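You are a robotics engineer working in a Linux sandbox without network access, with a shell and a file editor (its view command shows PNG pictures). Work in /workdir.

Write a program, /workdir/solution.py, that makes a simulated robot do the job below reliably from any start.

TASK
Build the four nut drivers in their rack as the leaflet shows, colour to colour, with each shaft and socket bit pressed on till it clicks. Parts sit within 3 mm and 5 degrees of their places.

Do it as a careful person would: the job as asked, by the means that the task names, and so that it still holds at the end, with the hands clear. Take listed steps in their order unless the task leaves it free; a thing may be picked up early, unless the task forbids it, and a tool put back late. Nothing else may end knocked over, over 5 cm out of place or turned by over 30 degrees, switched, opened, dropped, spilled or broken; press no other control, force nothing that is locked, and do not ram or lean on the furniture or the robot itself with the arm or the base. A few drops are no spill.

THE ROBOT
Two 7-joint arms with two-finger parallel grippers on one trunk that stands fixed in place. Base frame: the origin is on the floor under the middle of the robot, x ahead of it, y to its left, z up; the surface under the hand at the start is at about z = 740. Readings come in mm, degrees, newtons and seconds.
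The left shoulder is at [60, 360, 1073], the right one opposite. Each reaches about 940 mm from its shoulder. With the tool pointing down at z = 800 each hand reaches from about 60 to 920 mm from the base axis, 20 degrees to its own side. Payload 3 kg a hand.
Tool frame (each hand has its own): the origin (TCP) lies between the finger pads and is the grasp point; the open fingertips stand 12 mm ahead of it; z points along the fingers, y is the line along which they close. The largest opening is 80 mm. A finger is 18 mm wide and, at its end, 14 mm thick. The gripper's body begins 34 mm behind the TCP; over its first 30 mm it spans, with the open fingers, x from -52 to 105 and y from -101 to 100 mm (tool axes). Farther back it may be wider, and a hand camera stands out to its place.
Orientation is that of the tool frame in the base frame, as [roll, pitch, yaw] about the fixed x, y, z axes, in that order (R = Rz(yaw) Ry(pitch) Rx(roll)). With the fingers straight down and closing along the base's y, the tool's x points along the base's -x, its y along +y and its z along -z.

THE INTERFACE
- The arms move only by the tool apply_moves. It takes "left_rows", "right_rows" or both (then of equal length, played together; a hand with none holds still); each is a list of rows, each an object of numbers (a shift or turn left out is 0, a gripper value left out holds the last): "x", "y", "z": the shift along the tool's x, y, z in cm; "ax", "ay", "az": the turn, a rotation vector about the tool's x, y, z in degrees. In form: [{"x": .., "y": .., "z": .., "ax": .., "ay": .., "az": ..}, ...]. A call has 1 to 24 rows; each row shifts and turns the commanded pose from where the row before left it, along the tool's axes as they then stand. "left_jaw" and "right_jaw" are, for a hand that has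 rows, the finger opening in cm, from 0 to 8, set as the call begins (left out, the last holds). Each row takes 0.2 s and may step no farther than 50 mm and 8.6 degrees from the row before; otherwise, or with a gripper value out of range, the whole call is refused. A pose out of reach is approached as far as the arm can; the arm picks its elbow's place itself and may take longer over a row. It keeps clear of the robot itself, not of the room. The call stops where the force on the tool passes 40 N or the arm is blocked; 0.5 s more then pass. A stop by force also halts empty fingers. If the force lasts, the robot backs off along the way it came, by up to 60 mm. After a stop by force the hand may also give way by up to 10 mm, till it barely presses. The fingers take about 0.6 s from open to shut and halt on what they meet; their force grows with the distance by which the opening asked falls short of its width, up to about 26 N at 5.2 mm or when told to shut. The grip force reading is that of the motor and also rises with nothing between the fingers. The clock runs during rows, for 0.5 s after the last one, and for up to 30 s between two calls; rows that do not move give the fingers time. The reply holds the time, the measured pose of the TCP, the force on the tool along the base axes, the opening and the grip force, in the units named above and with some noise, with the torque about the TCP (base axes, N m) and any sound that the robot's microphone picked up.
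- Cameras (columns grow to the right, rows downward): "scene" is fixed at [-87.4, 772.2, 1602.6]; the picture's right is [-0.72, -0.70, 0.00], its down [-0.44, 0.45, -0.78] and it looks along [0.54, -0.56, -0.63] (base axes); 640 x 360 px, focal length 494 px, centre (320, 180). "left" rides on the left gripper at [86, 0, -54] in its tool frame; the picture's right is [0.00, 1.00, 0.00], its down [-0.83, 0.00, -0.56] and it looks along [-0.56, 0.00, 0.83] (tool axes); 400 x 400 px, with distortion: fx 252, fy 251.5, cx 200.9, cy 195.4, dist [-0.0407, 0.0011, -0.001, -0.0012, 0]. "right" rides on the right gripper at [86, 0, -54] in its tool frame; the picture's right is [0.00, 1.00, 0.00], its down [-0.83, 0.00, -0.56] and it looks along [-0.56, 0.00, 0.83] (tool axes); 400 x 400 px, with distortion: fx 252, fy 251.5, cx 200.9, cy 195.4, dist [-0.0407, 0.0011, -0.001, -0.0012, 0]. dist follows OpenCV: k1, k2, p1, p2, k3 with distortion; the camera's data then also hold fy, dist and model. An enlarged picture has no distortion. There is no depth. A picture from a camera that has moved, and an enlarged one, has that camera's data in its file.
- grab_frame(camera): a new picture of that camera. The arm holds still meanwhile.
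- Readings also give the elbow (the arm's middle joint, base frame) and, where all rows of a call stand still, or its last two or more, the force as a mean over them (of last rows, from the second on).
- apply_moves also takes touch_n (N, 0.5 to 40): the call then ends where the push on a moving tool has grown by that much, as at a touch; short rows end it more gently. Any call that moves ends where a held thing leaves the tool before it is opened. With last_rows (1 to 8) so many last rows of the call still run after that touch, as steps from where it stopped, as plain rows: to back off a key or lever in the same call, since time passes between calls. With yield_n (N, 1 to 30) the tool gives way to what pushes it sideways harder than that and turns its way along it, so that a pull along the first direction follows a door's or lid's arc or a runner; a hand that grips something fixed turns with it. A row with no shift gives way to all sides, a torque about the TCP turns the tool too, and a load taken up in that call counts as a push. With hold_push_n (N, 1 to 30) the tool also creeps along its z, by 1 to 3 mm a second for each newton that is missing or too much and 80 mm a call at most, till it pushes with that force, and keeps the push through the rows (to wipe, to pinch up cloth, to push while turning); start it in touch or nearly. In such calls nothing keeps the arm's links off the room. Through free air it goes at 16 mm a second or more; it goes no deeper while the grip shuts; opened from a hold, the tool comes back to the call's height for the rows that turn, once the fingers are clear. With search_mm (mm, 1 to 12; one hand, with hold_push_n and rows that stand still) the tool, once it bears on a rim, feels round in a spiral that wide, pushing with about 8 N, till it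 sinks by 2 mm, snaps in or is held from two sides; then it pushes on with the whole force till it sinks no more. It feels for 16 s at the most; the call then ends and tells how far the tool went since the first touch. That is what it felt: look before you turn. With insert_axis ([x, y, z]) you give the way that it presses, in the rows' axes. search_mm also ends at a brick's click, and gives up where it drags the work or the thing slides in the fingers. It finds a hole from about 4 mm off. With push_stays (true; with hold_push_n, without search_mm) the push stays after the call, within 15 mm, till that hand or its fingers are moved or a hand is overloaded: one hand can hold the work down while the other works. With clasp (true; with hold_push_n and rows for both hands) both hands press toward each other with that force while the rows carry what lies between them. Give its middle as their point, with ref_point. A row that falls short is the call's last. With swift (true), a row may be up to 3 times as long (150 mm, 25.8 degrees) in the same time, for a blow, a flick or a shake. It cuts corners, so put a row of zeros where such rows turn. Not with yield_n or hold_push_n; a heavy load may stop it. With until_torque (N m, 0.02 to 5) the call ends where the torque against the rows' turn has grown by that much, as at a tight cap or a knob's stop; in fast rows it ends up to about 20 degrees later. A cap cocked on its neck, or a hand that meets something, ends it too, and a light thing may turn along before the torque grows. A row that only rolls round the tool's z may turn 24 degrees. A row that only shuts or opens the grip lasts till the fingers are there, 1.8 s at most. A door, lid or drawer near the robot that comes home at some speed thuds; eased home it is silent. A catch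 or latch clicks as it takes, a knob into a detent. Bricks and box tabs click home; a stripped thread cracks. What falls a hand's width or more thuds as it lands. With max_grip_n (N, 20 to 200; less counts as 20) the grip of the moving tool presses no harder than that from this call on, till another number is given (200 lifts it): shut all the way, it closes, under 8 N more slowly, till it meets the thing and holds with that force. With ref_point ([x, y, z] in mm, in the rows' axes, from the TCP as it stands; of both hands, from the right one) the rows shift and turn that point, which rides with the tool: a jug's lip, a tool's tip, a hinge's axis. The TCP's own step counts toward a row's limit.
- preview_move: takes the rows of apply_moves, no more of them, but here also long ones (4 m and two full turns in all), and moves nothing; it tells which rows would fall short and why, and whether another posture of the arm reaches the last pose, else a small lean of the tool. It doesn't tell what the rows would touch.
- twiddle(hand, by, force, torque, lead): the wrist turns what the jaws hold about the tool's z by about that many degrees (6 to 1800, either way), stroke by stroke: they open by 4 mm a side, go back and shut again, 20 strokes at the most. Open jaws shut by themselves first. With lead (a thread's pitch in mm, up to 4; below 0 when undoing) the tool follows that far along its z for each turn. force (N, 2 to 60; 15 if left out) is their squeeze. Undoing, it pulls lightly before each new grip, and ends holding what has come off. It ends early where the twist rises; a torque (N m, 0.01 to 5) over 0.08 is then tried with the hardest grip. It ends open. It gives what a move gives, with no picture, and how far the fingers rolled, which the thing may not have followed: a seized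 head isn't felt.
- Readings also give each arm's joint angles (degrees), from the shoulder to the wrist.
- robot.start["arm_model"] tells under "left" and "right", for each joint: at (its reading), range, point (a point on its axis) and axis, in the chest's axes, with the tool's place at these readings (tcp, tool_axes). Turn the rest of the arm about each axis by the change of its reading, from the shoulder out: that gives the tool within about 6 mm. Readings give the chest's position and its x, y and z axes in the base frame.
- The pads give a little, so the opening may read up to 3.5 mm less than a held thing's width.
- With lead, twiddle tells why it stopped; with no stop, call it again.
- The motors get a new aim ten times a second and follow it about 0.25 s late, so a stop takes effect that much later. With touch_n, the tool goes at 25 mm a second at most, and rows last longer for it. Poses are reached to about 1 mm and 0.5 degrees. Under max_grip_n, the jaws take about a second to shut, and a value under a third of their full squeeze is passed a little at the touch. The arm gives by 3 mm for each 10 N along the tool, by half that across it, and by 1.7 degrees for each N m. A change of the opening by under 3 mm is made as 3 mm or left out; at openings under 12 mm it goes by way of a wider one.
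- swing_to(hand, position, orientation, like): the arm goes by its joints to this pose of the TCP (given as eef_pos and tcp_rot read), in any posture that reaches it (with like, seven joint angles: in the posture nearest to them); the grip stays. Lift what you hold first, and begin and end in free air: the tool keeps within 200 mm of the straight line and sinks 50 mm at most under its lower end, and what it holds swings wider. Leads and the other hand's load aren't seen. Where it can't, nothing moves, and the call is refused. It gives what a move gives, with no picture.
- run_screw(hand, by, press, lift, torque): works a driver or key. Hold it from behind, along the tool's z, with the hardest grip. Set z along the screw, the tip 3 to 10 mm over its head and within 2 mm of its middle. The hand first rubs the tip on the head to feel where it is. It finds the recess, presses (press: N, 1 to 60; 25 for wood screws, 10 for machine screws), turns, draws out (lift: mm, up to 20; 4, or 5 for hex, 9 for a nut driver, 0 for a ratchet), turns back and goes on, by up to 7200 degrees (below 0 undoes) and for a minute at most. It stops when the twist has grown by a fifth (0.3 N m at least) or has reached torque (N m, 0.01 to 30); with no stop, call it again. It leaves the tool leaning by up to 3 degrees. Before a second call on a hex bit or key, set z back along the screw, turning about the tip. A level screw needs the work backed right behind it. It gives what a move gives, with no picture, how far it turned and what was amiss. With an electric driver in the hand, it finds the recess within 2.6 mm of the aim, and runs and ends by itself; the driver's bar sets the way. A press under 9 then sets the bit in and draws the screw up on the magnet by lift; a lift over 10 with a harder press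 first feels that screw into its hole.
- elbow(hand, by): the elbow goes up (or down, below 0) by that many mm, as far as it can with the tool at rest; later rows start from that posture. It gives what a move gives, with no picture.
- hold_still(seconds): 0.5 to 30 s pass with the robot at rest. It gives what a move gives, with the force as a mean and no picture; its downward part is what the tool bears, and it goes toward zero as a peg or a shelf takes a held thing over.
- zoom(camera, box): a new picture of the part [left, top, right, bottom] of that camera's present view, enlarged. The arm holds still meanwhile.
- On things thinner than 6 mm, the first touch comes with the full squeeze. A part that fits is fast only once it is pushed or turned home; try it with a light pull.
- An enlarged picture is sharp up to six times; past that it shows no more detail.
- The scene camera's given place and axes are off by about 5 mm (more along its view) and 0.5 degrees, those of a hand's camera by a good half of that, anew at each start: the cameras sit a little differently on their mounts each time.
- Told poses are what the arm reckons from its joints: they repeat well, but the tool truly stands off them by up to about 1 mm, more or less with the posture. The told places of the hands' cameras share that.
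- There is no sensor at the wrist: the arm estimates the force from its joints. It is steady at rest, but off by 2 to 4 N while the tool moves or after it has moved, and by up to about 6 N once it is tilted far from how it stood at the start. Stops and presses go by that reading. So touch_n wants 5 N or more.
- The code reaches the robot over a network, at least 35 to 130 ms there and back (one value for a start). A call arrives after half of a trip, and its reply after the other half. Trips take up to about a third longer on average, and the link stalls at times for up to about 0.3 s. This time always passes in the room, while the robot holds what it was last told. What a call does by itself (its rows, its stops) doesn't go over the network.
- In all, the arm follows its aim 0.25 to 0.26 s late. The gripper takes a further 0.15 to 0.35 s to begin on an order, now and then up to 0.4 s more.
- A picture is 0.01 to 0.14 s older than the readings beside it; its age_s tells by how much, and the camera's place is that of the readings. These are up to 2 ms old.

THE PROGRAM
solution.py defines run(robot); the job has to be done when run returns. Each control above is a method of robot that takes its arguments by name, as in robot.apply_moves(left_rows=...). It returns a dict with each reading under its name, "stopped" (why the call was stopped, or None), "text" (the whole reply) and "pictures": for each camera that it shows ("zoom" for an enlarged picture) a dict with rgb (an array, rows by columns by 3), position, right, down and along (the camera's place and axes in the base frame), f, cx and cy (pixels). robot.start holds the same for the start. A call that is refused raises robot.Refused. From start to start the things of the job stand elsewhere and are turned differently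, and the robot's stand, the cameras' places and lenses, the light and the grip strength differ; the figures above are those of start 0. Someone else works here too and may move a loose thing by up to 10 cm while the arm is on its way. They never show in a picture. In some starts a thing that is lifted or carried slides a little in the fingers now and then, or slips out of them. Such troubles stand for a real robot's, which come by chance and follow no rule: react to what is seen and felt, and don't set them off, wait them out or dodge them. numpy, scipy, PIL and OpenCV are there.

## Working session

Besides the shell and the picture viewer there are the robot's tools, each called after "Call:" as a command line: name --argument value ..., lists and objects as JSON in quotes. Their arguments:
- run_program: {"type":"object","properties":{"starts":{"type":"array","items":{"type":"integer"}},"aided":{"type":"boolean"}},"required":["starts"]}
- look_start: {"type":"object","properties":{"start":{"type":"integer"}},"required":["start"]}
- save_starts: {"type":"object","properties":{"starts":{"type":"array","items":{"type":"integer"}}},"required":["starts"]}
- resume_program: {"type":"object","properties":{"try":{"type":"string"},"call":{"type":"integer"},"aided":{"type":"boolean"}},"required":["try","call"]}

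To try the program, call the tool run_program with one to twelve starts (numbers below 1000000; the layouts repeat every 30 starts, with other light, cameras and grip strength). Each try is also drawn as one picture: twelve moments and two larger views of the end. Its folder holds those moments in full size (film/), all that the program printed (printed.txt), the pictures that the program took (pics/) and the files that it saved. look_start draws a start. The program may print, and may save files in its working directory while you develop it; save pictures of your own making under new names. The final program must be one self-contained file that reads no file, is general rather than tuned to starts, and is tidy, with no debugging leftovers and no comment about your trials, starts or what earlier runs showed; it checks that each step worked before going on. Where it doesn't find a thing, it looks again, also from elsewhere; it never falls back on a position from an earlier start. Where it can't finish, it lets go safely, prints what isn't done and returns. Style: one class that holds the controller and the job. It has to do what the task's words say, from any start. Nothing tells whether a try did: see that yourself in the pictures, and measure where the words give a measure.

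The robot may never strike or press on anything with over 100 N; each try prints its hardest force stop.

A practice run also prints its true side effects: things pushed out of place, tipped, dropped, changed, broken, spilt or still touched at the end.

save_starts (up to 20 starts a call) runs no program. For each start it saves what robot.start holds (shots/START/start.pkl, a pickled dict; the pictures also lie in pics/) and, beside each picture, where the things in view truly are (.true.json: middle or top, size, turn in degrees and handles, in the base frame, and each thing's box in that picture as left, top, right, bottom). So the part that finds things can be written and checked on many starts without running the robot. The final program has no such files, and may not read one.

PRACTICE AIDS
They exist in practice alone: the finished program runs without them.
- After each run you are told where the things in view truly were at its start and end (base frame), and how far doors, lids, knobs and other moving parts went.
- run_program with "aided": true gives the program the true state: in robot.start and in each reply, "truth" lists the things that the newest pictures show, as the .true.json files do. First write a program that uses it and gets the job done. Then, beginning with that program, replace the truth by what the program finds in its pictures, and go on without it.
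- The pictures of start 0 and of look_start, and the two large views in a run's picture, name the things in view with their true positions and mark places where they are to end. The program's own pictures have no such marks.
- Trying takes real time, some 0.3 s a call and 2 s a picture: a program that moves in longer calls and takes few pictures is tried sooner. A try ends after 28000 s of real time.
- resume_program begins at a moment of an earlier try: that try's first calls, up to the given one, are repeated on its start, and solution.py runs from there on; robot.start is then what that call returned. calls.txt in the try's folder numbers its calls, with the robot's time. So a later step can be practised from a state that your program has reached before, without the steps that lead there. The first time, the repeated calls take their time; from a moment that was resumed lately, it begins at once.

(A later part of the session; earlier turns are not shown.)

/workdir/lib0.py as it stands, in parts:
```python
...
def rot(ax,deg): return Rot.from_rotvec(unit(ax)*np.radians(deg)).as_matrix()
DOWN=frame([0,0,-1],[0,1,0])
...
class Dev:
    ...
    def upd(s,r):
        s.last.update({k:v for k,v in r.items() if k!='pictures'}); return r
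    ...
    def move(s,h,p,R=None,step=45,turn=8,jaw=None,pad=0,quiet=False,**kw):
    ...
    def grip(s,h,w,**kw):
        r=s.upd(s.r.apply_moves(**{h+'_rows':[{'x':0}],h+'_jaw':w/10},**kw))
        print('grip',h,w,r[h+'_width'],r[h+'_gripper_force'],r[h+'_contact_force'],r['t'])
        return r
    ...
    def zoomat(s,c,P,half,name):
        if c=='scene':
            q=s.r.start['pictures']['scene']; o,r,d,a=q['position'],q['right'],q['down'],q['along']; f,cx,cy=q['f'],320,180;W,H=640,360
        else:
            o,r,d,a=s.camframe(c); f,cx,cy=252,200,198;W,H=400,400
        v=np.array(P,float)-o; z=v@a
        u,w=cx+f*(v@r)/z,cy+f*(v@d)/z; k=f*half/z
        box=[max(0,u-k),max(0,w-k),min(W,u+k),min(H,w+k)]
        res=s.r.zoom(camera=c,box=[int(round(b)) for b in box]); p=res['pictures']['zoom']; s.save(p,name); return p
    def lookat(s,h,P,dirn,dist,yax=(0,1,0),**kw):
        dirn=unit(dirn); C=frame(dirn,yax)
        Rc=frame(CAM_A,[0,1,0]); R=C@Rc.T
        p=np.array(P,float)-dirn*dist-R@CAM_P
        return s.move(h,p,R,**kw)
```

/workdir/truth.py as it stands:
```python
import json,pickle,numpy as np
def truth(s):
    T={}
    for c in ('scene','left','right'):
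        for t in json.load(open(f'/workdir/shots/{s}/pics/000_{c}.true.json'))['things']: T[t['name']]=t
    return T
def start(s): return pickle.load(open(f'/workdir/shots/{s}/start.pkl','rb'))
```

View /tmp/m.png

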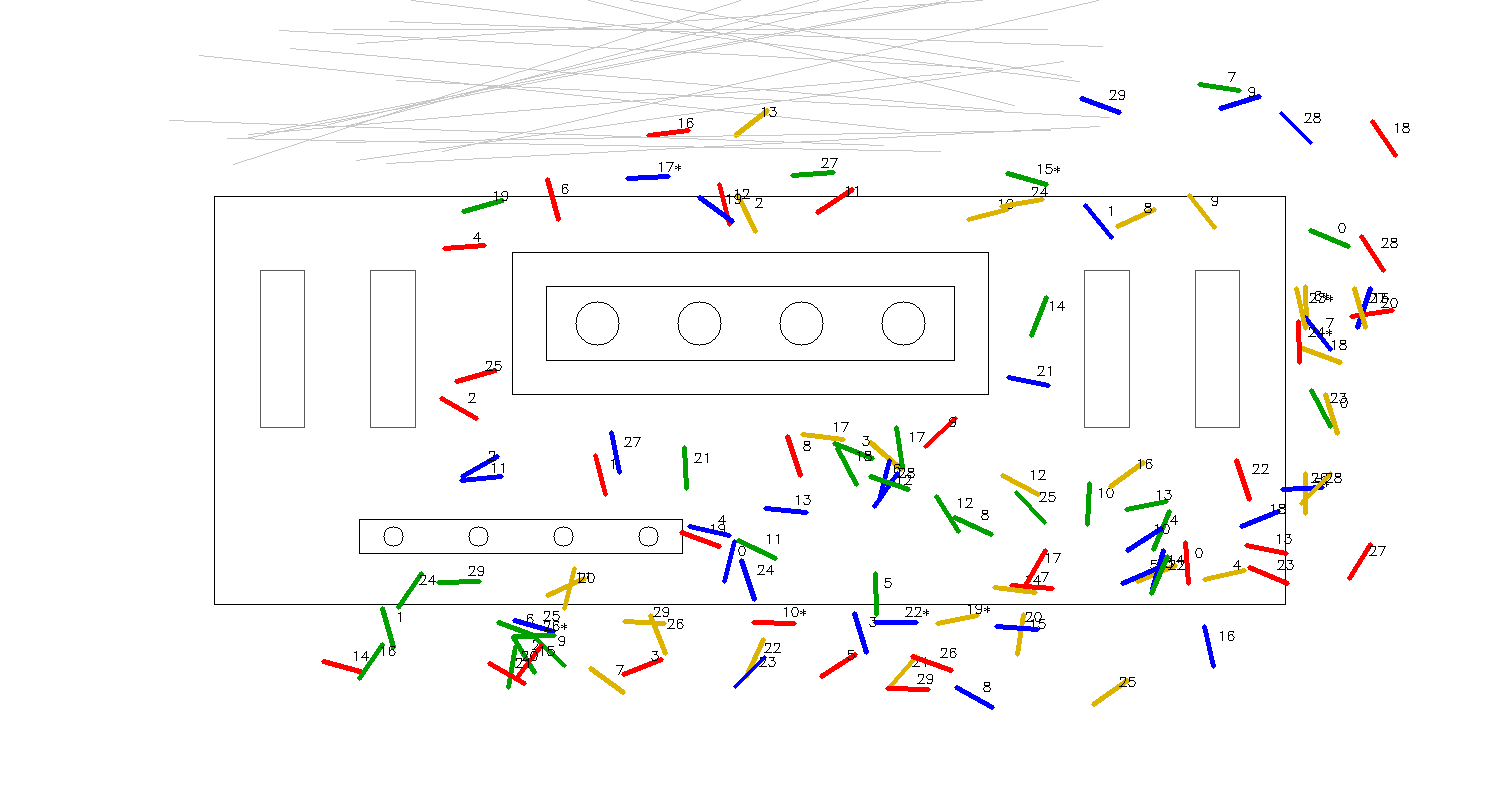

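View /tmp/m2.png

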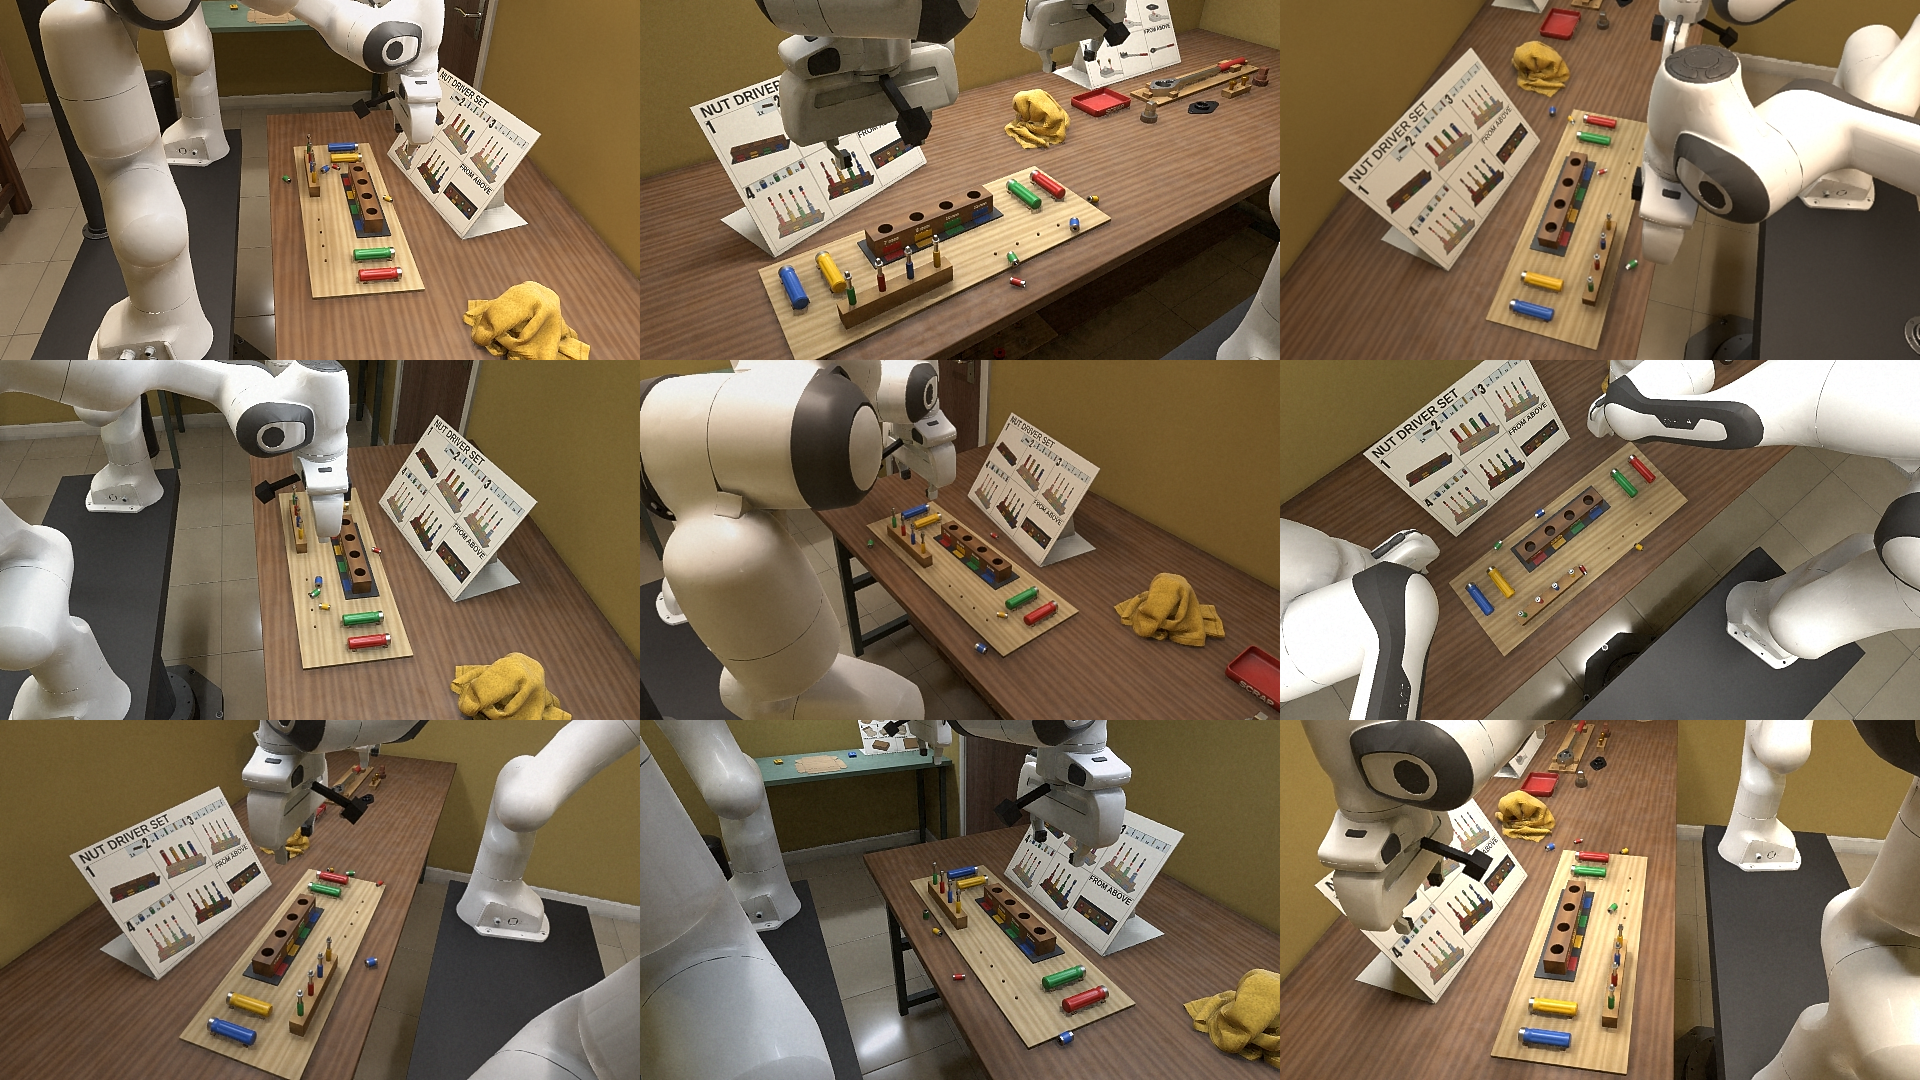

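```bash
cd /workdir; cat > grid.py <<'E'
import sys,json,numpy as np,cv2
# grid.py out  name:dist ...  : draws a mm grid for things at that depth
ims=[]
for a in sys.argv[2:]:
    n,d=a.split(':'); d=float(d)
    im=cv2.imread(n+'.png'); j=json.load(open(n+'.json'))
    g=(255*(im/255.)**0.6).astype(np.uint8)
    im=cv2.resize(g,None,fx=2,fy=2,interpolation=cv2.INTER_CUBIC)
    k=j['f']*2/d; st=1 if k>14 else 2 if k>8 else 5
    for i in range(0,int(800/k)+1,st):
        L=18 if i%(5*st)==0 else 8
        p=int(i*k)
        cv2.line(im,(p,0),(p,L),(0,0,255),1); cv2.line(im,(0,p),(L,p),(0,0,255),1)
    cv2.putText(im,'%.2f px/mm'%k,(30,790),0,0.8,(0,0,255),2)
    print(n,k,j['position'],j['along'],j['cx'],j['cy'],j['f'])
    ims.append(im)
while len(ims)%2: ims.append(np.zeros_like(ims[0]))
cv2.imwrite(sys.argv[1],np.vstack([np.hstack(ims[i:i+2]) for i in range(0,len(ims),2)]))
E
cd runs/006_start0; python3 ../../grid.py /tmp/m.png a5:251 a6:251 a3:290 b0:258
```

```text
a5 16.31394422310757 [520.4, -199.7, 1013.0] [0.0034, 0.9988, -0.0495] 516.6 141.9 2047.4
a6 16.372908366533867 [520.4, -199.8, 1012.9] [0.0034, 0.9988, -0.0495] 202.8 137.3 2054.8
a3 16.104137931034483 [520.4, -199.8, 1012.9] [0.0034, 0.9988, -0.0495] 389.2 124.7 2335.1
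b0 6.617054263565891 [520.4, -199.8, 1012.9] [0.0034, 0.9988, -0.0496] 201.0 89.7 853.6
```

View /tmp/m.png

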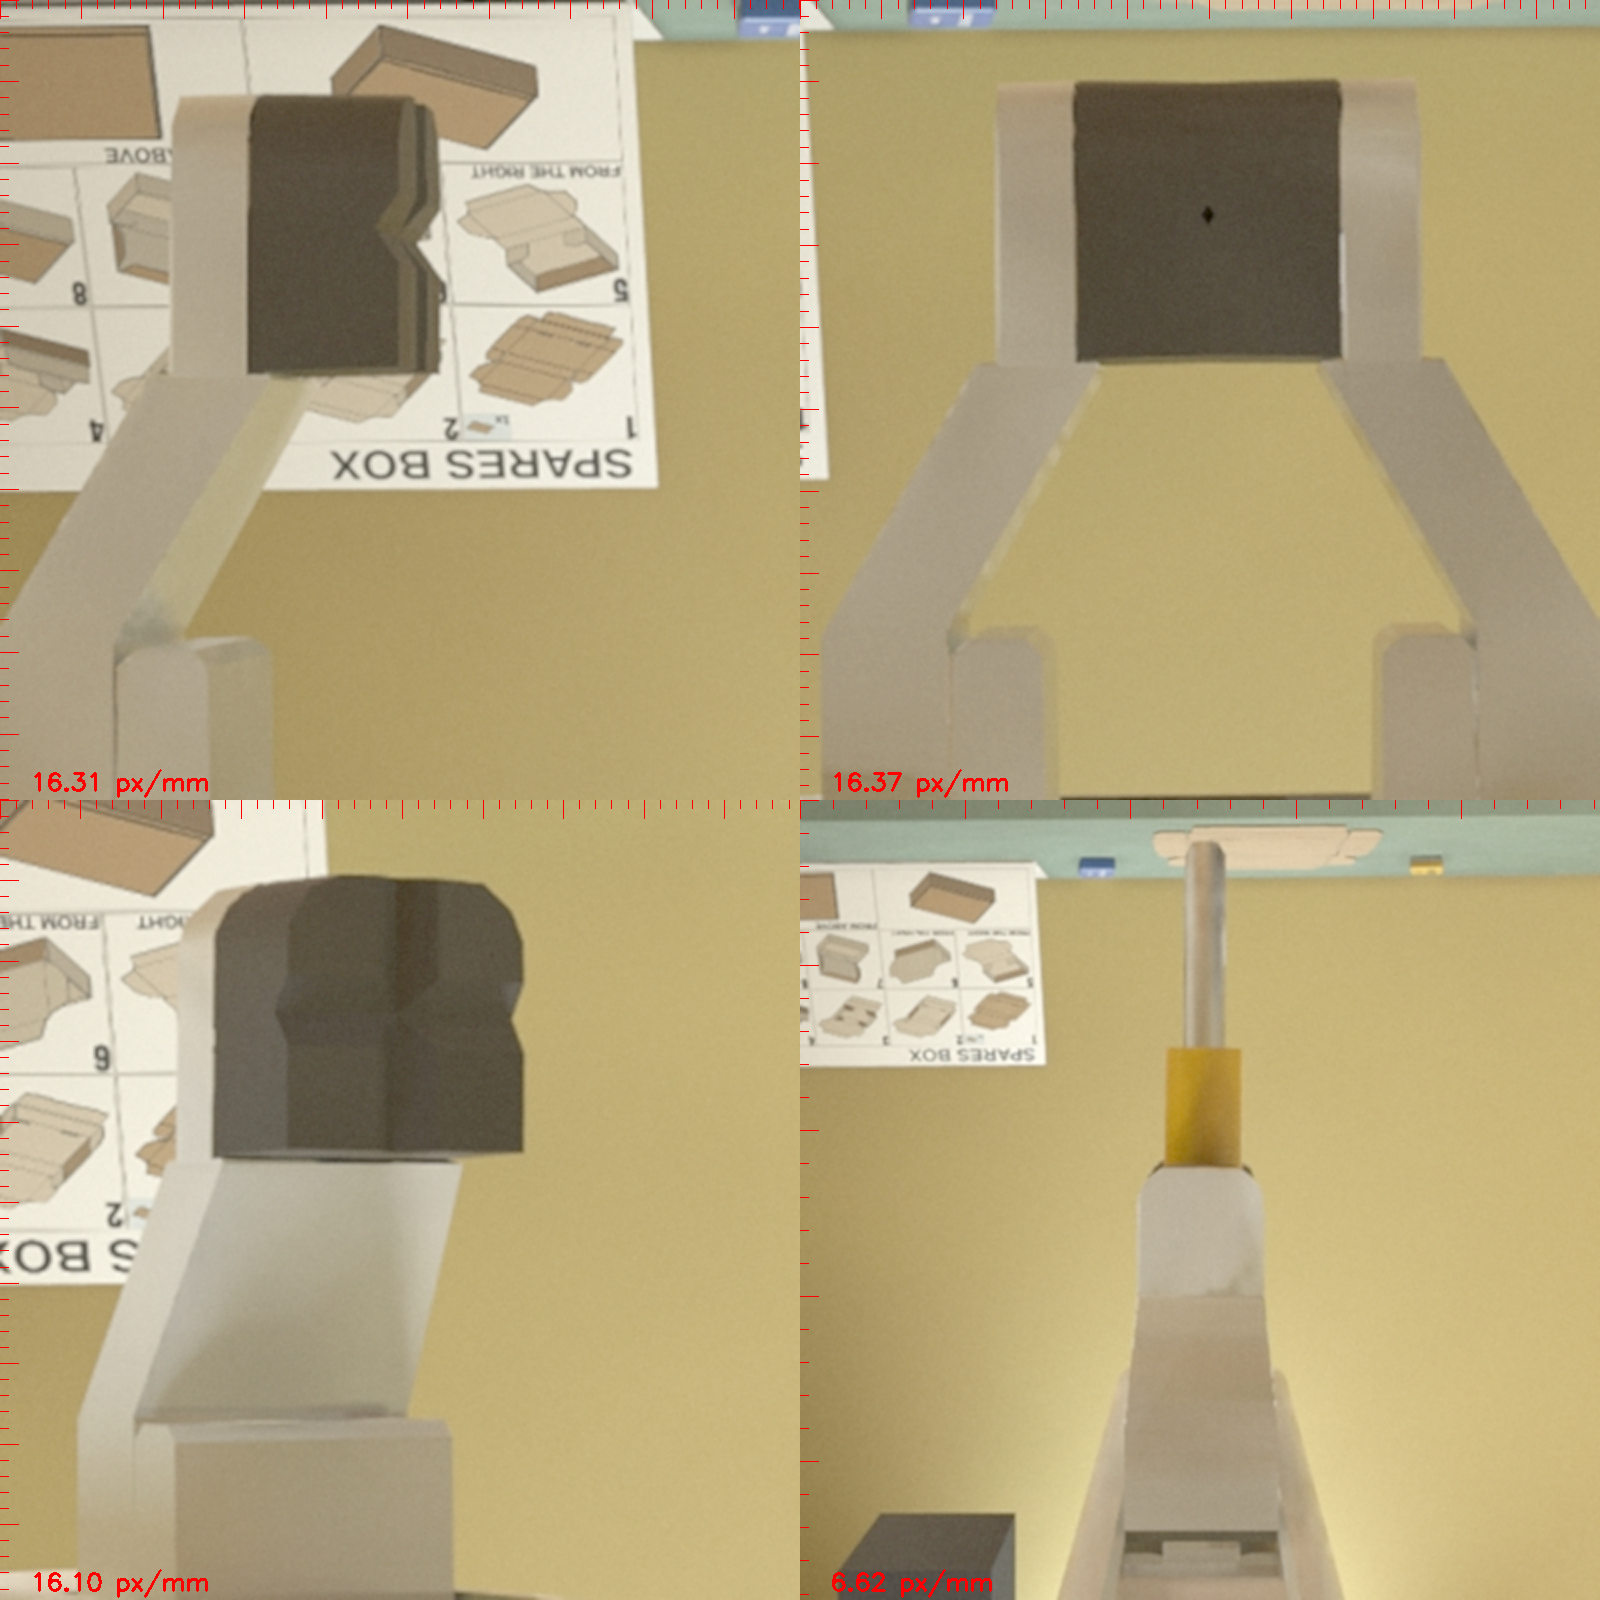

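```bash
cd /workdir; cat > e3.py <<'E'
def run(robot):
    d=Dev(robot)
    P=np.array([480,420,1000.])
    d.move('left',P,DOWN)
    d.lookat('right',P+[0,0,90],[0,1,0],700,yax=[-1,0,0])
    d.zoomat('right',P+[0,0,50],120,'a0')
    d.zoomat('right',P+[0,0,160],220,'a1')
    d.move('left',P,rot([0,0,1],-90)@DOWN)
    d.zoomat('right',P+[0,0,50],120,'a2')
    d.move('left',P,rot([0,0,1],90)@DOWN)
    d.zoomat('right',P+[0,0,50],120,'a3')
    d.move('left',P,DOWN)
    print(robot.preview_move(left_rows=[dict(x=-60)]))
    print(robot.preview_move(left_rows=[dict(x=-6),dict(az=170)]))
    print(robot.preview_move(left_rows=[dict(x=-6),dict(az=-170)]))
    print(robot.preview_move(left_rows=[dict(x=-6)]))
    d.grip('left',25)
    d.move('left',[523,90,900],DOWN)
    for i in range(3): d.move('left',[523,90,900],DOWN)
    for i in range(2): d.move('left',[523,90,900],DOWN,pad=2)
    for i in range(4):
        r=d.upd(robot.apply_moves(left_rows=[dict(x=0.03)])); print(r['left_eef_pos'],r['left_tcp_rot'])
    for i in range(3):
        r=d.upd(robot.apply_moves(left_rows=[dict(x=0.0)])); print(r['left_eef_pos'],r['left_tcp_rot'])
    R=rot([0,1,0],6)@DOWN
    d.move('left',[522,90,812],R,pad=1)
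    r=d.grip('left',0); print(r['text']); print(r.keys())
    d.move('left',[522,90,900],R,step=20)
    d.move('left',[520,60,1040],DOWN)
    d.lookat('right',[520,60,1020],[0,1,-0.05],260,yax=[-1,0,0])
    d.zoomat('right',[520,60,1020],50,'b0')
    print(robot.hold_still(seconds=1)['text'])
E
cat lib0.py e3.py > solution.py
```

```text
(no output)
```

Call:
run_program --starts '[0]'

```text
start 0: the program ran to its end; ended at 41 s after 34 calls; force stops 0; side effects: nd shaft1 is still touched; picture: runs/007_start0/film.png
truly, at the start (base frame, mm): red driver handle middle [630.0, -245.0, 762.0], turned -90.0 degrees; yellow driver handle middle [630.0, 240.0, 762.0], turned -90.0 degrees; green driver handle middle [630.0, -180.0, 762.0], turned -90.0 degrees; blue driver handle middle [630.0, 305.0, 762.0], turned -90.0 degrees; red driver shaft middle [520.0, 190.0, 800.0], turned -90.0 degrees; red socket bit middle [504.0, -227.0, 755.0], turned 94.0 degrees; yellow driver shaft middle [520.0, 90.0, 800.0], turned -90.0 degrees; yellow socket bit middle [592.0, -312.0, 747.0], turned 107.0 degrees; green driver shaft middle [520.0, 240.0, 800.0], turned -90.0 degrees; green socket bit middle [695.0, -311.0, 748.0], turned 158.0 degrees; blue driver shaft middle [520.0, 140.0, 800.0], turned -90.0 degrees; blue socket bit middle [505.0, 42.0, 758.0], turned -104.0 degrees; driver board middle [600.0, 30.0, 762.0], turned -90.0 degrees; driver rack middle [645.0, 30.0, 772.0], turned -90.0 degrees; nut driver leaflet middle [902.0, 92.0, 873.0], turned -93.0 degrees
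truly, at the end (base frame, mm): red driver handle middle [630.0, -245.0, 762.0], turned -90.0 degrees; yellow driver handle middle [630.0, 240.0, 762.0], turned -90.0 degrees; green driver handle middle [630.0, -180.0, 762.0], turned -90.0 degrees; blue driver handle middle [630.0, 305.0, 762.0], turned -90.0 degrees; red driver shaft middle [520.0, 190.0, 800.0], turned -90.0 degrees; red socket bit middle [504.0, -227.0, 755.0], turned 94.0 degrees; yellow driver shaft middle [520.0, 60.0, 1026.0], turned -89.0 degrees; yellow socket bit middle [592.0, -312.0, 747.0], turned 107.0 degrees; green driver shaft middle [520.0, 240.0, 800.0], turned -90.0 degrees; green socket bit middle [695.0, -311.0, 748.0], turned 158.0 degrees; blue driver shaft middle [520.0, 140.0, 800.0], turned -90.0 degrees; blue socket bit middle [505.0, 42.0, 758.0], turned -104.0 degrees; driver rack middle [645.0, 30.0, 772.0], turned -90.0 degrees; driver board middle [600.0, 30.0, 762.0], turned -90.0 degrees; nut driver leaflet middle [902.0, 92.0, 873.0], turned -93.0 degrees
1.4, 90.1, 813.2]
left_tcp_rot: [-180.0, -5.6, 179.7]
left_contact_force: [1.1, 0.8, 5.2]
left_mean force: [0.83, 0.82, 5.39]
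left_torque: [-0.02, 0.09, 0.14]
left_width: 11.0
left_gripper_force: 25.9
left_joint angles: [22.4, 25.2, 7.2, 126.4, -0.7, 33.6, 29.3]
left_elbow: [249.0, 271.0, 1324.0]
right_eef_pos: [480.1, -187.5, 1131.1]
right_tcp_rot: [-180.0, 55.6, -90.1]
right_contact_force: [-0.5, -0.4, -0.7]
right_mean force: [-0.62, -0.2, -0.72]
right_torque: [0.12, -0.14, -0.11]
right_width: 80.1
right_gripper_force: 0.1
right_joint angles: [39.2, -24.9, -31.2, 142.0, 50.4, 60.2, -107.2]
right_elbow: [34.1, -437.0, 1389.1]
left joints allow a turn about the tool's z of: [280.0, -130.0]
chest position: [-0.1, -0.2, 1073.1]
chest axes: [[1.0, 0.0, 0.0001], [0.0, 1.0, 0.0], [-0.0001, 0.0, 1.0]]
dict_keys(['stopped', 'text', 't', 'left_eef_pos', 'left_tcp_rot', 'left_contact_force', 'left_mean force', 'left_torque', 'left_width', 'left_gripper_force', 'left_joint angles', 'left_elbow', 'right_eef_pos', 'right_tcp_rot', 'right_contact_force', 'right_mean force', 'right_torque', 'right_width', 'right_gripper_force', 'right_joint angles', 'right_elbow', "left joints allow a turn about the tool's z of", 'chest position', 'chest axes', 'pictures'])
left t 36.3 to [522.  90. 900.] err [ 0.  -0.3 -0.8] rot [ 0.   0.4 -0.1] F [2.2, 0.8, -0.8] w 11.0 J [21.2, 14.8, 8.4, 125.9, 1.4, 44.9, 28.6] None []
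left t 37.6 to [ 520.   60. 1040.] err [ 0.9  0.8 -0.8] rot [ 0.1 -0.  -0.3] F [1.2, 0.8, -0.5] w 11.0 J [23.1, 2.1, 9.9, 120.8, -0.4, 57.1, 33.5] None []
right t 38.8 to [ 520.  -104.8 1069.1] err [-0.7 -0.2  0.5] rot [-0.  -0.4 -0.2] F [-0.8, -0.4, -1.0] w 80.1 J [46.7, -8.1, -29.2, 135.5, 63.8, 53.6, -114.6] None []
t: 40.5
left_eef_pos: [520.2, 60.3, 1039.3]
left_tcp_rot: [-179.9, 0.0, -179.7]
left_contact_force: [-0.2, 0.0, -0.1]
left_mean force: [-0.3, 0.0, -0.1]
left_torque: [-0.08, -0.12, 0.09]
left_width: 11.0
left_gripper_force: 26.2
left_joint angles: [23.2, 2.1, 10.0, 120.9, -0.3, 57.0, 33.5]
left_elbow: [139.9, 310.0, 1386.1]
right_eef_pos: [519.3, -104.7, 1069.1]
right_tcp_rot: [-179.7, 53.4, -89.6]
right_contact_force: [-0.5, -0.4, -0.4]
right_mean force: [-0.52, -0.42, -0.33]
right_torque: [-0.1, 0.04, -0.06]
right_width: 80.1
right_gripper_force: 0.0
right_joint angles: [46.7, -8.1, -29.2, 135.6, 63.9, 53.5, -114.6]
right_elbow: [108.0, -368.0, 1396.1]
chest position: [0.0, -0.2, 1073.1]
chest axes: [[1.0, 0.0, 0.0], [0.0, 1.0, 0.0], [0.0, 0.0, 1.0]]
```

```bash
cd /workdir/runs/007_start0; head -32 printed.txt | cut -c1-600; python3 ../../grid.py /tmp/m.png a0:700 a2:700 a1:700 b0:258
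```

```text
left t 2.7 to [ 480.  420. 1000.] err [ 1.1 -1.1  0.7] rot [ 0. -0. -0.] F [0.4, 0.1, 0.0] w 80.1 J [5.3, -16.0, -13.3, 146.9, -4.8, 48.8, -4.2] None []
right t 5.9 to [ 480.  -187.  1130.9] err [ 0.3 -0.6  0.2] rot [ 0.1  0.2 -0.2] F [-1.0, 0.6, 1.0] w 80.1 J [39.2, -24.8, -31.3, 141.9, 50.4, 60.3, -107.5] None []
left t 9.9 to [ 480.  420. 1000.] err [-0.2  1.3 -1.1] rot [ 0.1  0.1 -0. ] F [0.0, 0.3, 1.4] w 80.1 J [16.4, -17.1, -24.7, 147.0, -9.5, 49.0, -91.0] None []
left t 15.2 to [ 480.  420. 1000.] err [ 0.  -0.4 -1. ] rot [-0.  -0.1 -0. ] F [0.0, 1.3, 0.4] w 80.1 J [-8.0, -15.6, -0.1, 147.3, -0.2, 48.3, 82.1] None []
left t 18.3 to [ 480.  420. 1000.] err [-0.5 -0.9  0.5] rot [ 0.4 -0.1  0. ] F [-0.4, 0.3, -0.6] w 80.1 J [5.3, -16.3, -13.5, 147.3, -4.4, 48.6, -4.8] None []
{'stopped': None, 'text': 'left hand would fall short: row 1 (row 1: the arm is stretched; short by 227.0 mm and 0.0 degrees; no clear posture reaches the last pose from here)', 'left hand would fall short': 'row 1 (row 1: the arm is stretched; short by 227.0 mm and 0.0 degrees; no clear posture reaches the last pose from here)', 'pictures': {}}
{'stopped': None, 'text': 'every row is in reach', 'every row is in reach': '', 'pictures': {}}
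{'stopped': None, 'text': 'every row is in reach', 'every row is in reach': '', 'pictures': {}}
{'stopped': None, 'text': 'every row is in reach', 'every row is in reach': '', 'pictures': {}}
grip left 25 24.9 0.1 [0.0, -0.2, -1.2] 20.1
left t 22.4 to [523.  90. 900.] err [-0.8 -0.3 -0.3] rot [-0.   0.1  0.2] F [-0.7, 1.1, 0.0] w 24.9 J [23.4, 12.8, 6.8, 130.2, -2.4, 37.2, 31.8] None []
left t 23.1 to [523.  90. 900.] err [0.2 0.3 0.1] rot [-0.1  0.1  0.2] F [-0.1, 0.2, 1.6] w 24.9 J [23.4, 12.9, 6.7, 129.9, -2.4, 37.4, 31.8] None []
left t 23.9 to [523.  90. 900.] err [ 0.   0.5 -0.1] rot [ 0.3 -0.2 -0.3] F [0.8, 0.7, 0.7] w 24.9 J [23.4, 12.7, 6.7, 130.4, -2.2, 36.7, 32.1] None []
left t 24.7 to [523.  90. 900.] err [0.2 0.  0.1] rot [-0.4 -0.3  0.2] F [-0.4, 0.2, -0.2] w 24.9 J [23.7, 12.9, 6.6, 130.0, -3.2, 37.2, 32.5] None []
left t 25.8 to [523.  90. 900.] err [ 0.1 -0.1  0.1] rot [ 0.2  0.3 -0.2] F [0.2, 0.4, -0.9] w 24.9 J [23.3, 12.9, 6.8, 129.9, -2.0, 37.5, 31.7] None []
left t 27.0 to [523.  90. 900.] err [ 0.  -0.2  0.1] rot [-0.2  0.  -0.1] F [1.0, 0.5, -0.7] w 24.9 J [23.6, 12.9, 6.7, 130.0, -2.7, 37.3, 32.4] None []
[523.0, 89.8, 900.1] [179.8, 0.0, -179.9]
[522.2, 89.5, 899.9] [179.9, 0.0, -179.9]
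[522.4, 89.9, 899.7] [179.8, 0.0, -179.9]
[522.4, 89.8, 899.8] [179.8, 0.0, -179.9]
[522.4, 89.8, 899.7] [179.8, 0.0, -179.9]
[522.4, 89.8, 899.7] [179.8, 0.0, -179.9]
[522.4, 89.8, 899.7] [179.8, 0.0, -179.9]
left t 33.5 to [522.  90. 812.] err [-0.5 -0.3  1.3] rot [-0.  -0.2  0.4] F [-0.2, 1.0, 5.1] w 24.9 J [22.3, 25.3, 7.3, 126.2, -0.6, 33.7, 29.2] None []
grip left 0 11.0 25.9 [1.1, 0.8, 5.2] 34.7
t: 34.7
left_eef_pos: [521.4, 90.1, 813.2]
left_tcp_rot: [-180.0, -5.6, 179.7]
left_contact_force: [1.1, 0.8, 5.2]
left_mean force: [0.83, 0.82, 5.39]
left_torque: [-0.02, 0.09, 0.14]
left_width: 11.0
a0 3.294857142857143 [481.0, -279.9, 1090.1] [0.0006, 1.0, -0.0036] 203.8 250.1 1153.2
a2 3.294857142857143 [480.7, -280.0, 1089.8] [0.0029, 1.0, -0.0035] 201.5 250.1 1153.2
a1 1.798857142857143 [480.7, -279.6, 1090.1] [0.0015, 1.0, -0.0034] 201.8 126.7 629.6
b0 8.008527131782945 [520.3, -198.7, 1031.9] [-0.0019, 0.9991, -0.0422] 205.5 195.1 1033.1
```

View /tmp/m.png

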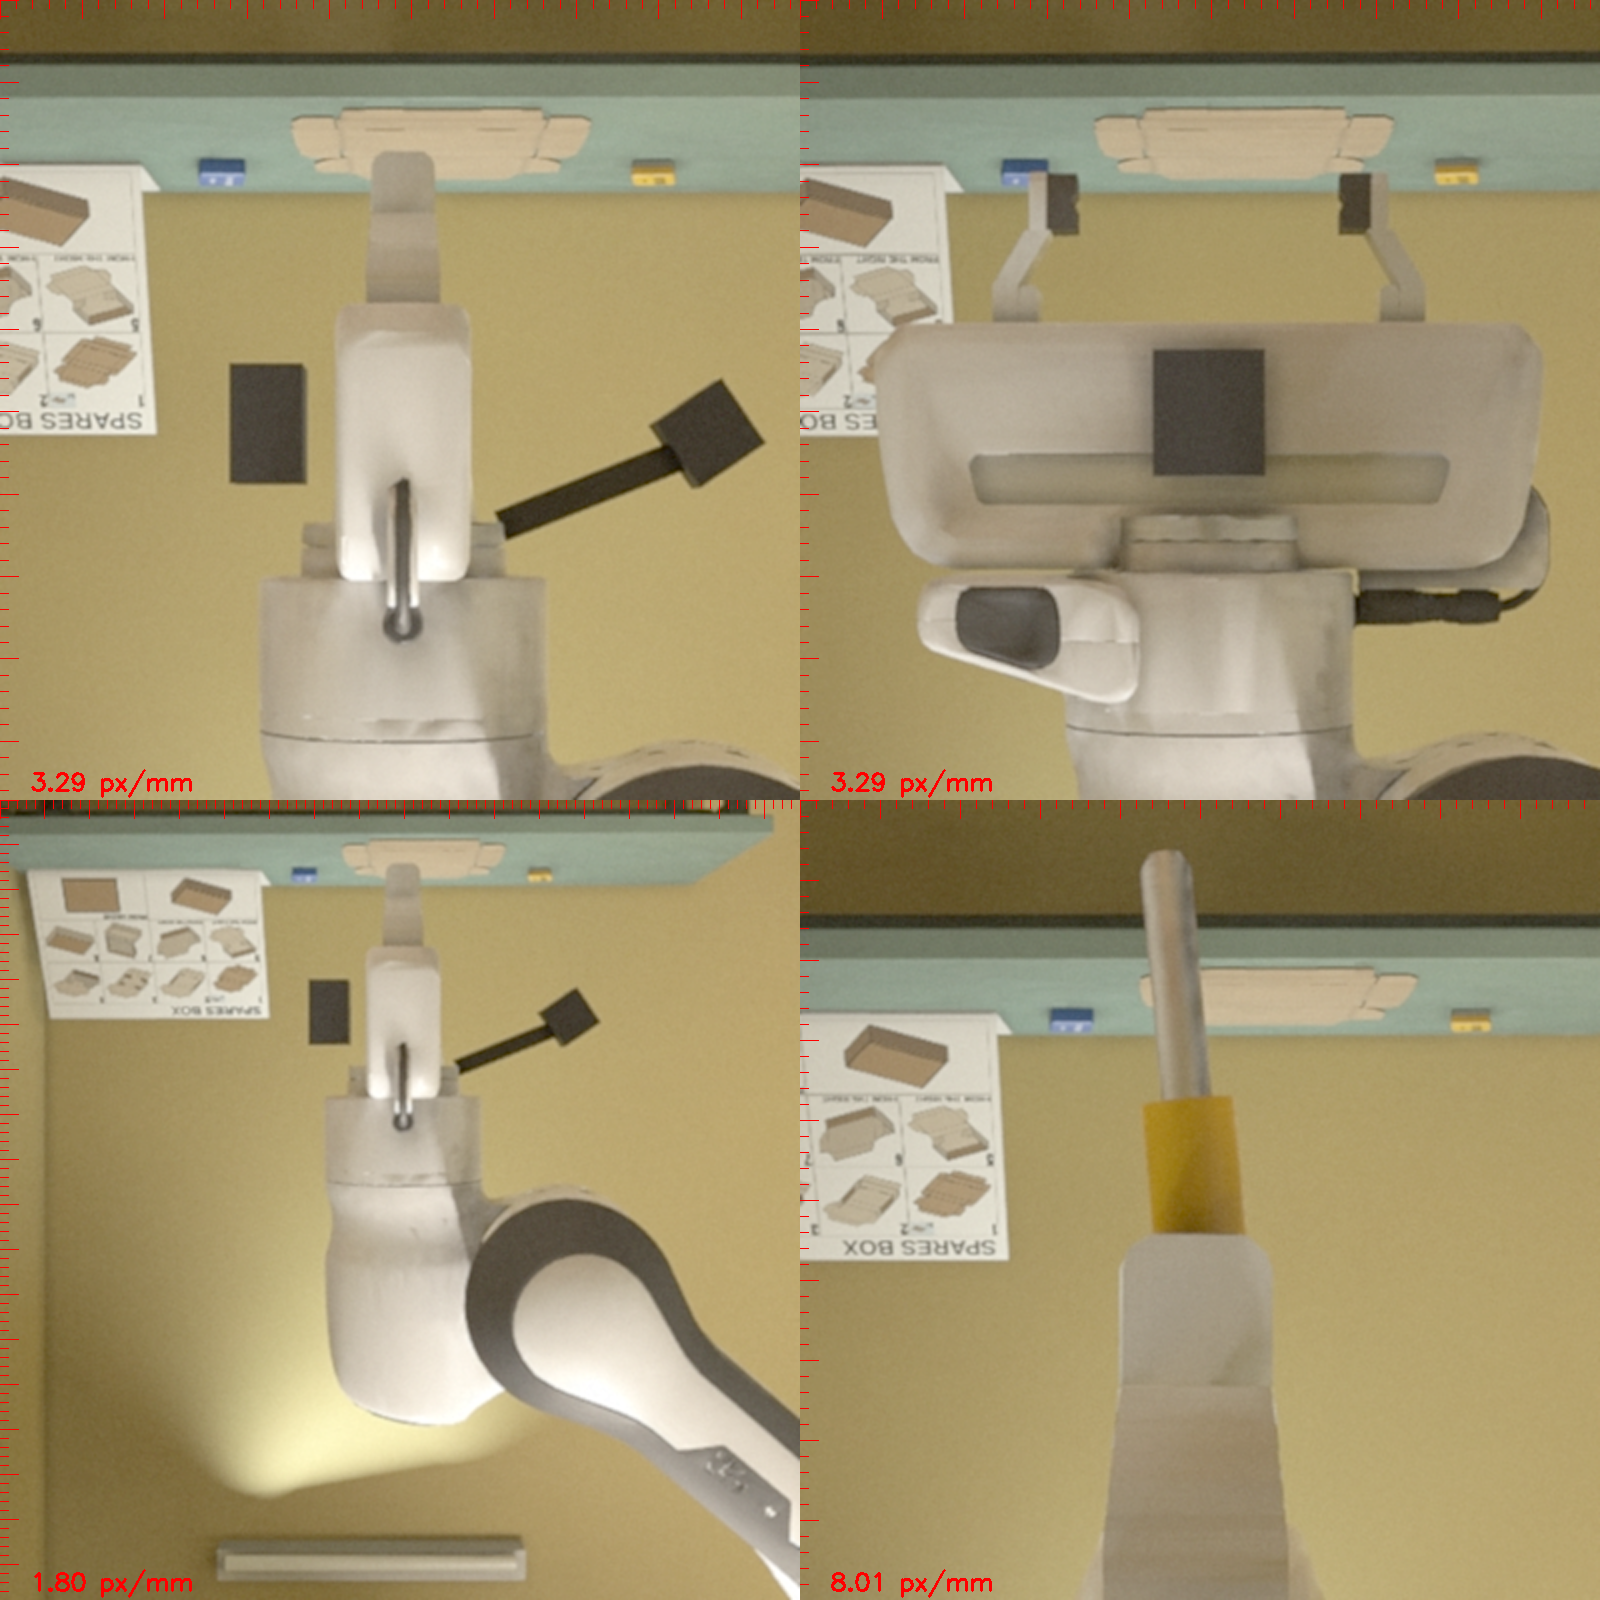

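```bash
cd /workdir; cat > kin.py <<'E'
import numpy as np
from scipy.spatial.transform import Rotation as Rot
class Arm:
    def __init__(s,start,h):
        m=start['arm_model'][h]; c=np.array(start['chest position'])
        s.at=np.radians(m['at']); s.lim=np.radians(m['range']); s.pt=np.array(m['point'])+c
        s.ax=np.array(m['axis']); s.ax/=np.linalg.norm(s.ax,axis=1,keepdims=True)
        s.tcp=np.array(m['tcp'])+c; s.R=Rot.from_matrix(np.array(m['tool_axes']).T).as_matrix()
    def fk(s,q):
        q=np.atleast_2d(q); n=len(q); R=np.tile(np.eye(3),(n,1,1)); t=np.zeros((n,3)); P=[];A=[]
        for i in range(7):
            p=R@s.pt[i]+t; P.append(p); A.append(R@s.ax[i])
            R=R@Rot.from_rotvec(np.outer(q[:,i]-s.at[i],s.ax[i])).as_matrix()
            t=p-R@s.pt[i]
        return R@s.tcp+t,R@s.R,np.stack(P,1),np.stack(A,1)
    def ik(s,p,R,q0,rest,w,it=60):
        q=q0.copy()
        for k in range(it):
            pc,Rc,P,A=s.fk(q)
            e=np.hstack([(p-pc)/300,Rot.from_matrix(R@Rc.transpose(0,2,1)).as_rotvec()])
            J=np.concatenate([np.cross(A,pc[:,None]-P)/300,A],2).transpose(0,2,1)
            pull=(rest-q)*w*(0.5 if k<it-8 else 0)
            e2=e-np.einsum('nij,nj->ni',J,pull)
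            dq=pull+np.einsum('nji,nj->ni',J,np.linalg.solve(J@J.transpose(0,2,1)+1e-3*np.eye(6),e2[...,None])[...,0])
            dq*=np.minimum(1,0.4/np.maximum(1e-9,np.abs(dq).max(1,keepdims=True)))
            q=np.clip(q+dq,s.lim[:,0],s.lim[:,1])
        return q,np.linalg.norm(e,axis=1)
E
cat > fitnull.py <<'E'
import re,glob,numpy as np
from truth import *
from kin import *
np.set_printoptions(precision=2,suppress=True,linewidth=150)
st=start(0); arms={h:Arm(st,h) for h in ('left','right')}
for h in arms:
    Q=[]
    for f in glob.glob('runs/00[567]*/printed.txt'):
        for l in open(f):
            m=re.match(h+r' t .* to \[(.*?)\] err \[(.*?)\].* J \[(.*?)\]',l)
            if m:
                q=np.radians(eval(m[3])); p=np.fromstring(m[1],sep=' ')+np.fromstring(m[2],sep=' ')
                pc,R,P,A=arms[h].fk(q)
                J=np.concatenate([np.cross(A,pc[:,None]-P)/300,A],2)[0].T
                n=np.linalg.svd(J)[2][-1]; n*=np.sign(n[0])
                print(h,np.degrees(q),n,(pc[0]-p), 'elbow z',P[0,3,2].round())
E
python3 fitnull.py | awk '!s[substr($0,1,30)]++'
```

```text
left [ 24.1   5.1   9.2 123.3  -1.2  51.8  34.1] [ 0.7  -0.01 -0.71  0.    0.08 -0.   -0.06] [ 0.42 -0.33 -0.01] elbow z 1381.0
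left [ 22.4   5.1  10.7 123.4  -1.1  51.7  -1.6] [ 0.7  -0.01 -0.71  0.    0.08 -0.   -0.06] [0.55 0.54 0.3 ] elbow z 1381.0
left [ 20.    4.8  13.2 123.8  -1.3  51.2 -56. ] [ 0.7  -0.01 -0.71  0.    0.08 -0.   -0.06] [0.35 0.41 0.33] elbow z 1381.0
left [ 24.7  12.5   5.6 130.3  -2.3  37.5  32.1] [ 0.68 -0.01 -0.67  0.    0.24 -0.01 -0.17] [ 0.65 -0.01  0.41] elbow z 1364.0
left [ 25.3  23.8   4.6 130.3  -4.5  26.   33.4] [ 0.59 -0.02 -0.54  0.01  0.49 -0.02 -0.35] [ 0.22  0.17 -0.3 ] elbow z 1329.0
left [ 24.5  12.5   5.9 130.7  -2.4  36.8  32. ] [ 0.68 -0.02 -0.67  0.    0.24 -0.01 -0.17] [-0.01 -0.52  0.16] elbow z 1364.0
left [ 25.4   2.2   7.7 120.5  -0.2  57.6  33.1] [ 0.7  -0.   -0.71  0.    0.03 -0.   -0.02] [-0.23  0.18  0.33] elbow z 1386.0
left [ 21.7  -2.    1.8 133.3  68.1  49.1 -24.5] [ 0.71  0.   -0.7   0.   -0.02 -0.02  0.01] [ 0.04 -0.04 -0.48] elbow z 1392.0
left [ 13.5  -8.4   5.4 133.    1.5  55.3  18.2] [ 0.71  0.01 -0.69  0.   -0.12 -0.    0.09] [ 0.31 -0.24  0.29] elbow z 1398.0
left [  5.3 -16.  -13.3 146.9  -4.8  48.8  -4.2] [ 0.67 -0.04 -0.67 -0.   -0.25  0.02  0.19] [ 0.09 -0.01  0.11] elbow z 1399.0
left [ 16.4 -17.1 -24.7 147.   -9.5  49.  -91. ] [ 0.66 -0.09 -0.66 -0.01 -0.28  0.03  0.21] [ 0.33 -0.16  0.71] elbow z 1397.0
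left [ -8.  -15.6  -0.1 147.3  -0.2  48.3  82.1] [ 0.67 -0.   -0.67 -0.   -0.24  0.    0.18] [-0.23  0.27 -0.25] elbow z 1400.0
left [  5.3 -16.3 -13.5 147.3  -4.4  48.6  -4.8] [ 0.67 -0.04 -0.67 -0.   -0.26  0.01  0.2 ] [-0.1  -0.08 -0.31] elbow z 1399.0
left [ 23.4  12.8   6.8 130.2  -2.4  37.2  31.8] [ 0.68 -0.02 -0.67  0.    0.25 -0.01 -0.17] [-0.12  0.39 -0.28] elbow z 1363.0
left [ 23.4  12.9   6.7 129.9  -2.4  37.4  31.8] [ 0.68 -0.02 -0.67  0.    0.25 -0.01 -0.17] [ 0.6  -0.02  0.08] elbow z 1363.0
left [ 23.4  12.7   6.7 130.4  -2.2  36.7  32.1] [ 0.68 -0.02 -0.67  0.    0.25 -0.01 -0.17] [-0.14 -0.01 -0.15] elbow z 1363.0
left [ 23.7  12.9   6.6 130.   -3.2  37.2  32.5] [ 0.68 -0.02 -0.67  0.    0.25 -0.01 -0.18] [-0.01 -0.64 -0.31] elbow z 1363.0
left [ 23.3  12.9   6.8 129.9  -2.   37.5  31.7] [ 0.68 -0.02 -0.67  0.    0.25 -0.   -0.17] [ 0.17  0.19 -0.04] elbow z 1363.0
left [ 23.6  12.9   6.7 130.   -2.7  37.3  32.4] [ 0.68 -0.02 -0.67  0.    0.25 -0.01 -0.18] [-0.39 -0.69 -0.44] elbow z 1363.0
left [ 22.3  25.3   7.3 126.2  -0.6  33.7  29.2] [ 0.6  -0.03 -0.57  0.    0.46 -0.   -0.32] [ 0.29 -0.5  -0.01] elbow z 1324.0
left [ 21.2  14.8   8.4 125.9   1.4  44.9  28.6] [ 0.67 -0.03 -0.68 -0.    0.25  0.   -0.17] [0.63 0.47 0.41] elbow z 1358.0
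left [ 23.1   2.1   9.9 120.8  -0.4  57.1  33.5] [ 0.7  -0.   -0.71  0.    0.03 -0.   -0.02] [0.17 0.49 0.58] elbow z 1386.0
left [ 20.8  20.4   3.2  98.5 -12.5  44.5  31.4] [ 0.61 -0.01 -0.69  0.01  0.34 -0.04 -0.2 ] [-0.19 -0.18  0.69] elbow z 1341.0
left [ 12.8  29.5   8.2 100.6   7.4  80.6  17.8] [ 0.61 -0.04 -0.7  -0.01  0.3   0.03 -0.22] [ 0.44  0.04 -0.31] elbow z 1308.0
left [ 14.2  58.5   6.9  52.3   4.7 101.1  19.2] [ 0.37 -0.04 -0.72 -0.01  0.53  0.02 -0.23] [-0.14  0.31 -0.67] elbow z 1168.0
left [ 6.5 48.6  4.1 74.7  2.7 89.5  9.2] [ 0.49 -0.03 -0.7  -0.    0.46  0.02 -0.26] [-0.21 -0.06 -0.65] elbow z 1220.0
right [  33.2   -5.3  -16.1  135.8   66.9   54.4 -117.7] [ 0.71 -0.02 -0.7   0.01 -0.05 -0.06  0.02] [-0.14  0.23  0.19] elbow z 1395.0
right [ 16.5  72.8 -17.9  31.7  26.  121.7 -26.2] [ 0.21  0.11 -0.73 -0.09  0.61  0.11 -0.14] [ 0.06 -0.31 -0.35] elbow z 1092.0
right [  39.2  -24.8  -31.3  141.9   50.4   60.3 -107.5] [ 0.68 -0.18 -0.58  0.04 -0.28 -0.24  0.18] [-0.04 -0.12 -0.09] elbow z 1390.0
right [  46.7   -8.1  -29.2  135.5   63.8   53.6 -114.6] [ 0.71 -0.06 -0.68  0.01 -0.09 -0.09  0.05] [0.17 0.01 0.37] elbow z 1396.0
right [  4.9 -28.6   3.4 143.    1.9  65.4   7. ] [ 0.67  0.02 -0.61  0.   -0.32 -0.01  0.27] [-0.74 -0.09  0.29] elbow z 1390.0
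right [ 24.6  19.6  14.8 129.8 -11.3  23.5 -37.6] [ 0.6  -0.06 -0.57  0.02  0.46 -0.04 -0.32] [0.3  0.16 0.06] elbow z 1344.0
right [ -6.1  13.5  19.6 145.9   4.   20.2 -80.8] [ 0.64 -0.05 -0.57 -0.01  0.41  0.01 -0.3 ] [-0.04 -0.09  0.03] elbow z 1362.0
right [ 11.2  32.4   1.8 109.7   6.5  70.8   9.2] [ 0.62 -0.01 -0.66 -0.01  0.35  0.03 -0.25] [ 0.19 -0.13  0.32] elbow z 1296.0
right [ 37.5  14.4 -17.7 142.6  -1.7  25.4 111.9] [ 0.65  0.05 -0.6   0.    0.37 -0.   -0.27] [ 0.15 -0.44  0.37] elbow z 1360.0
```

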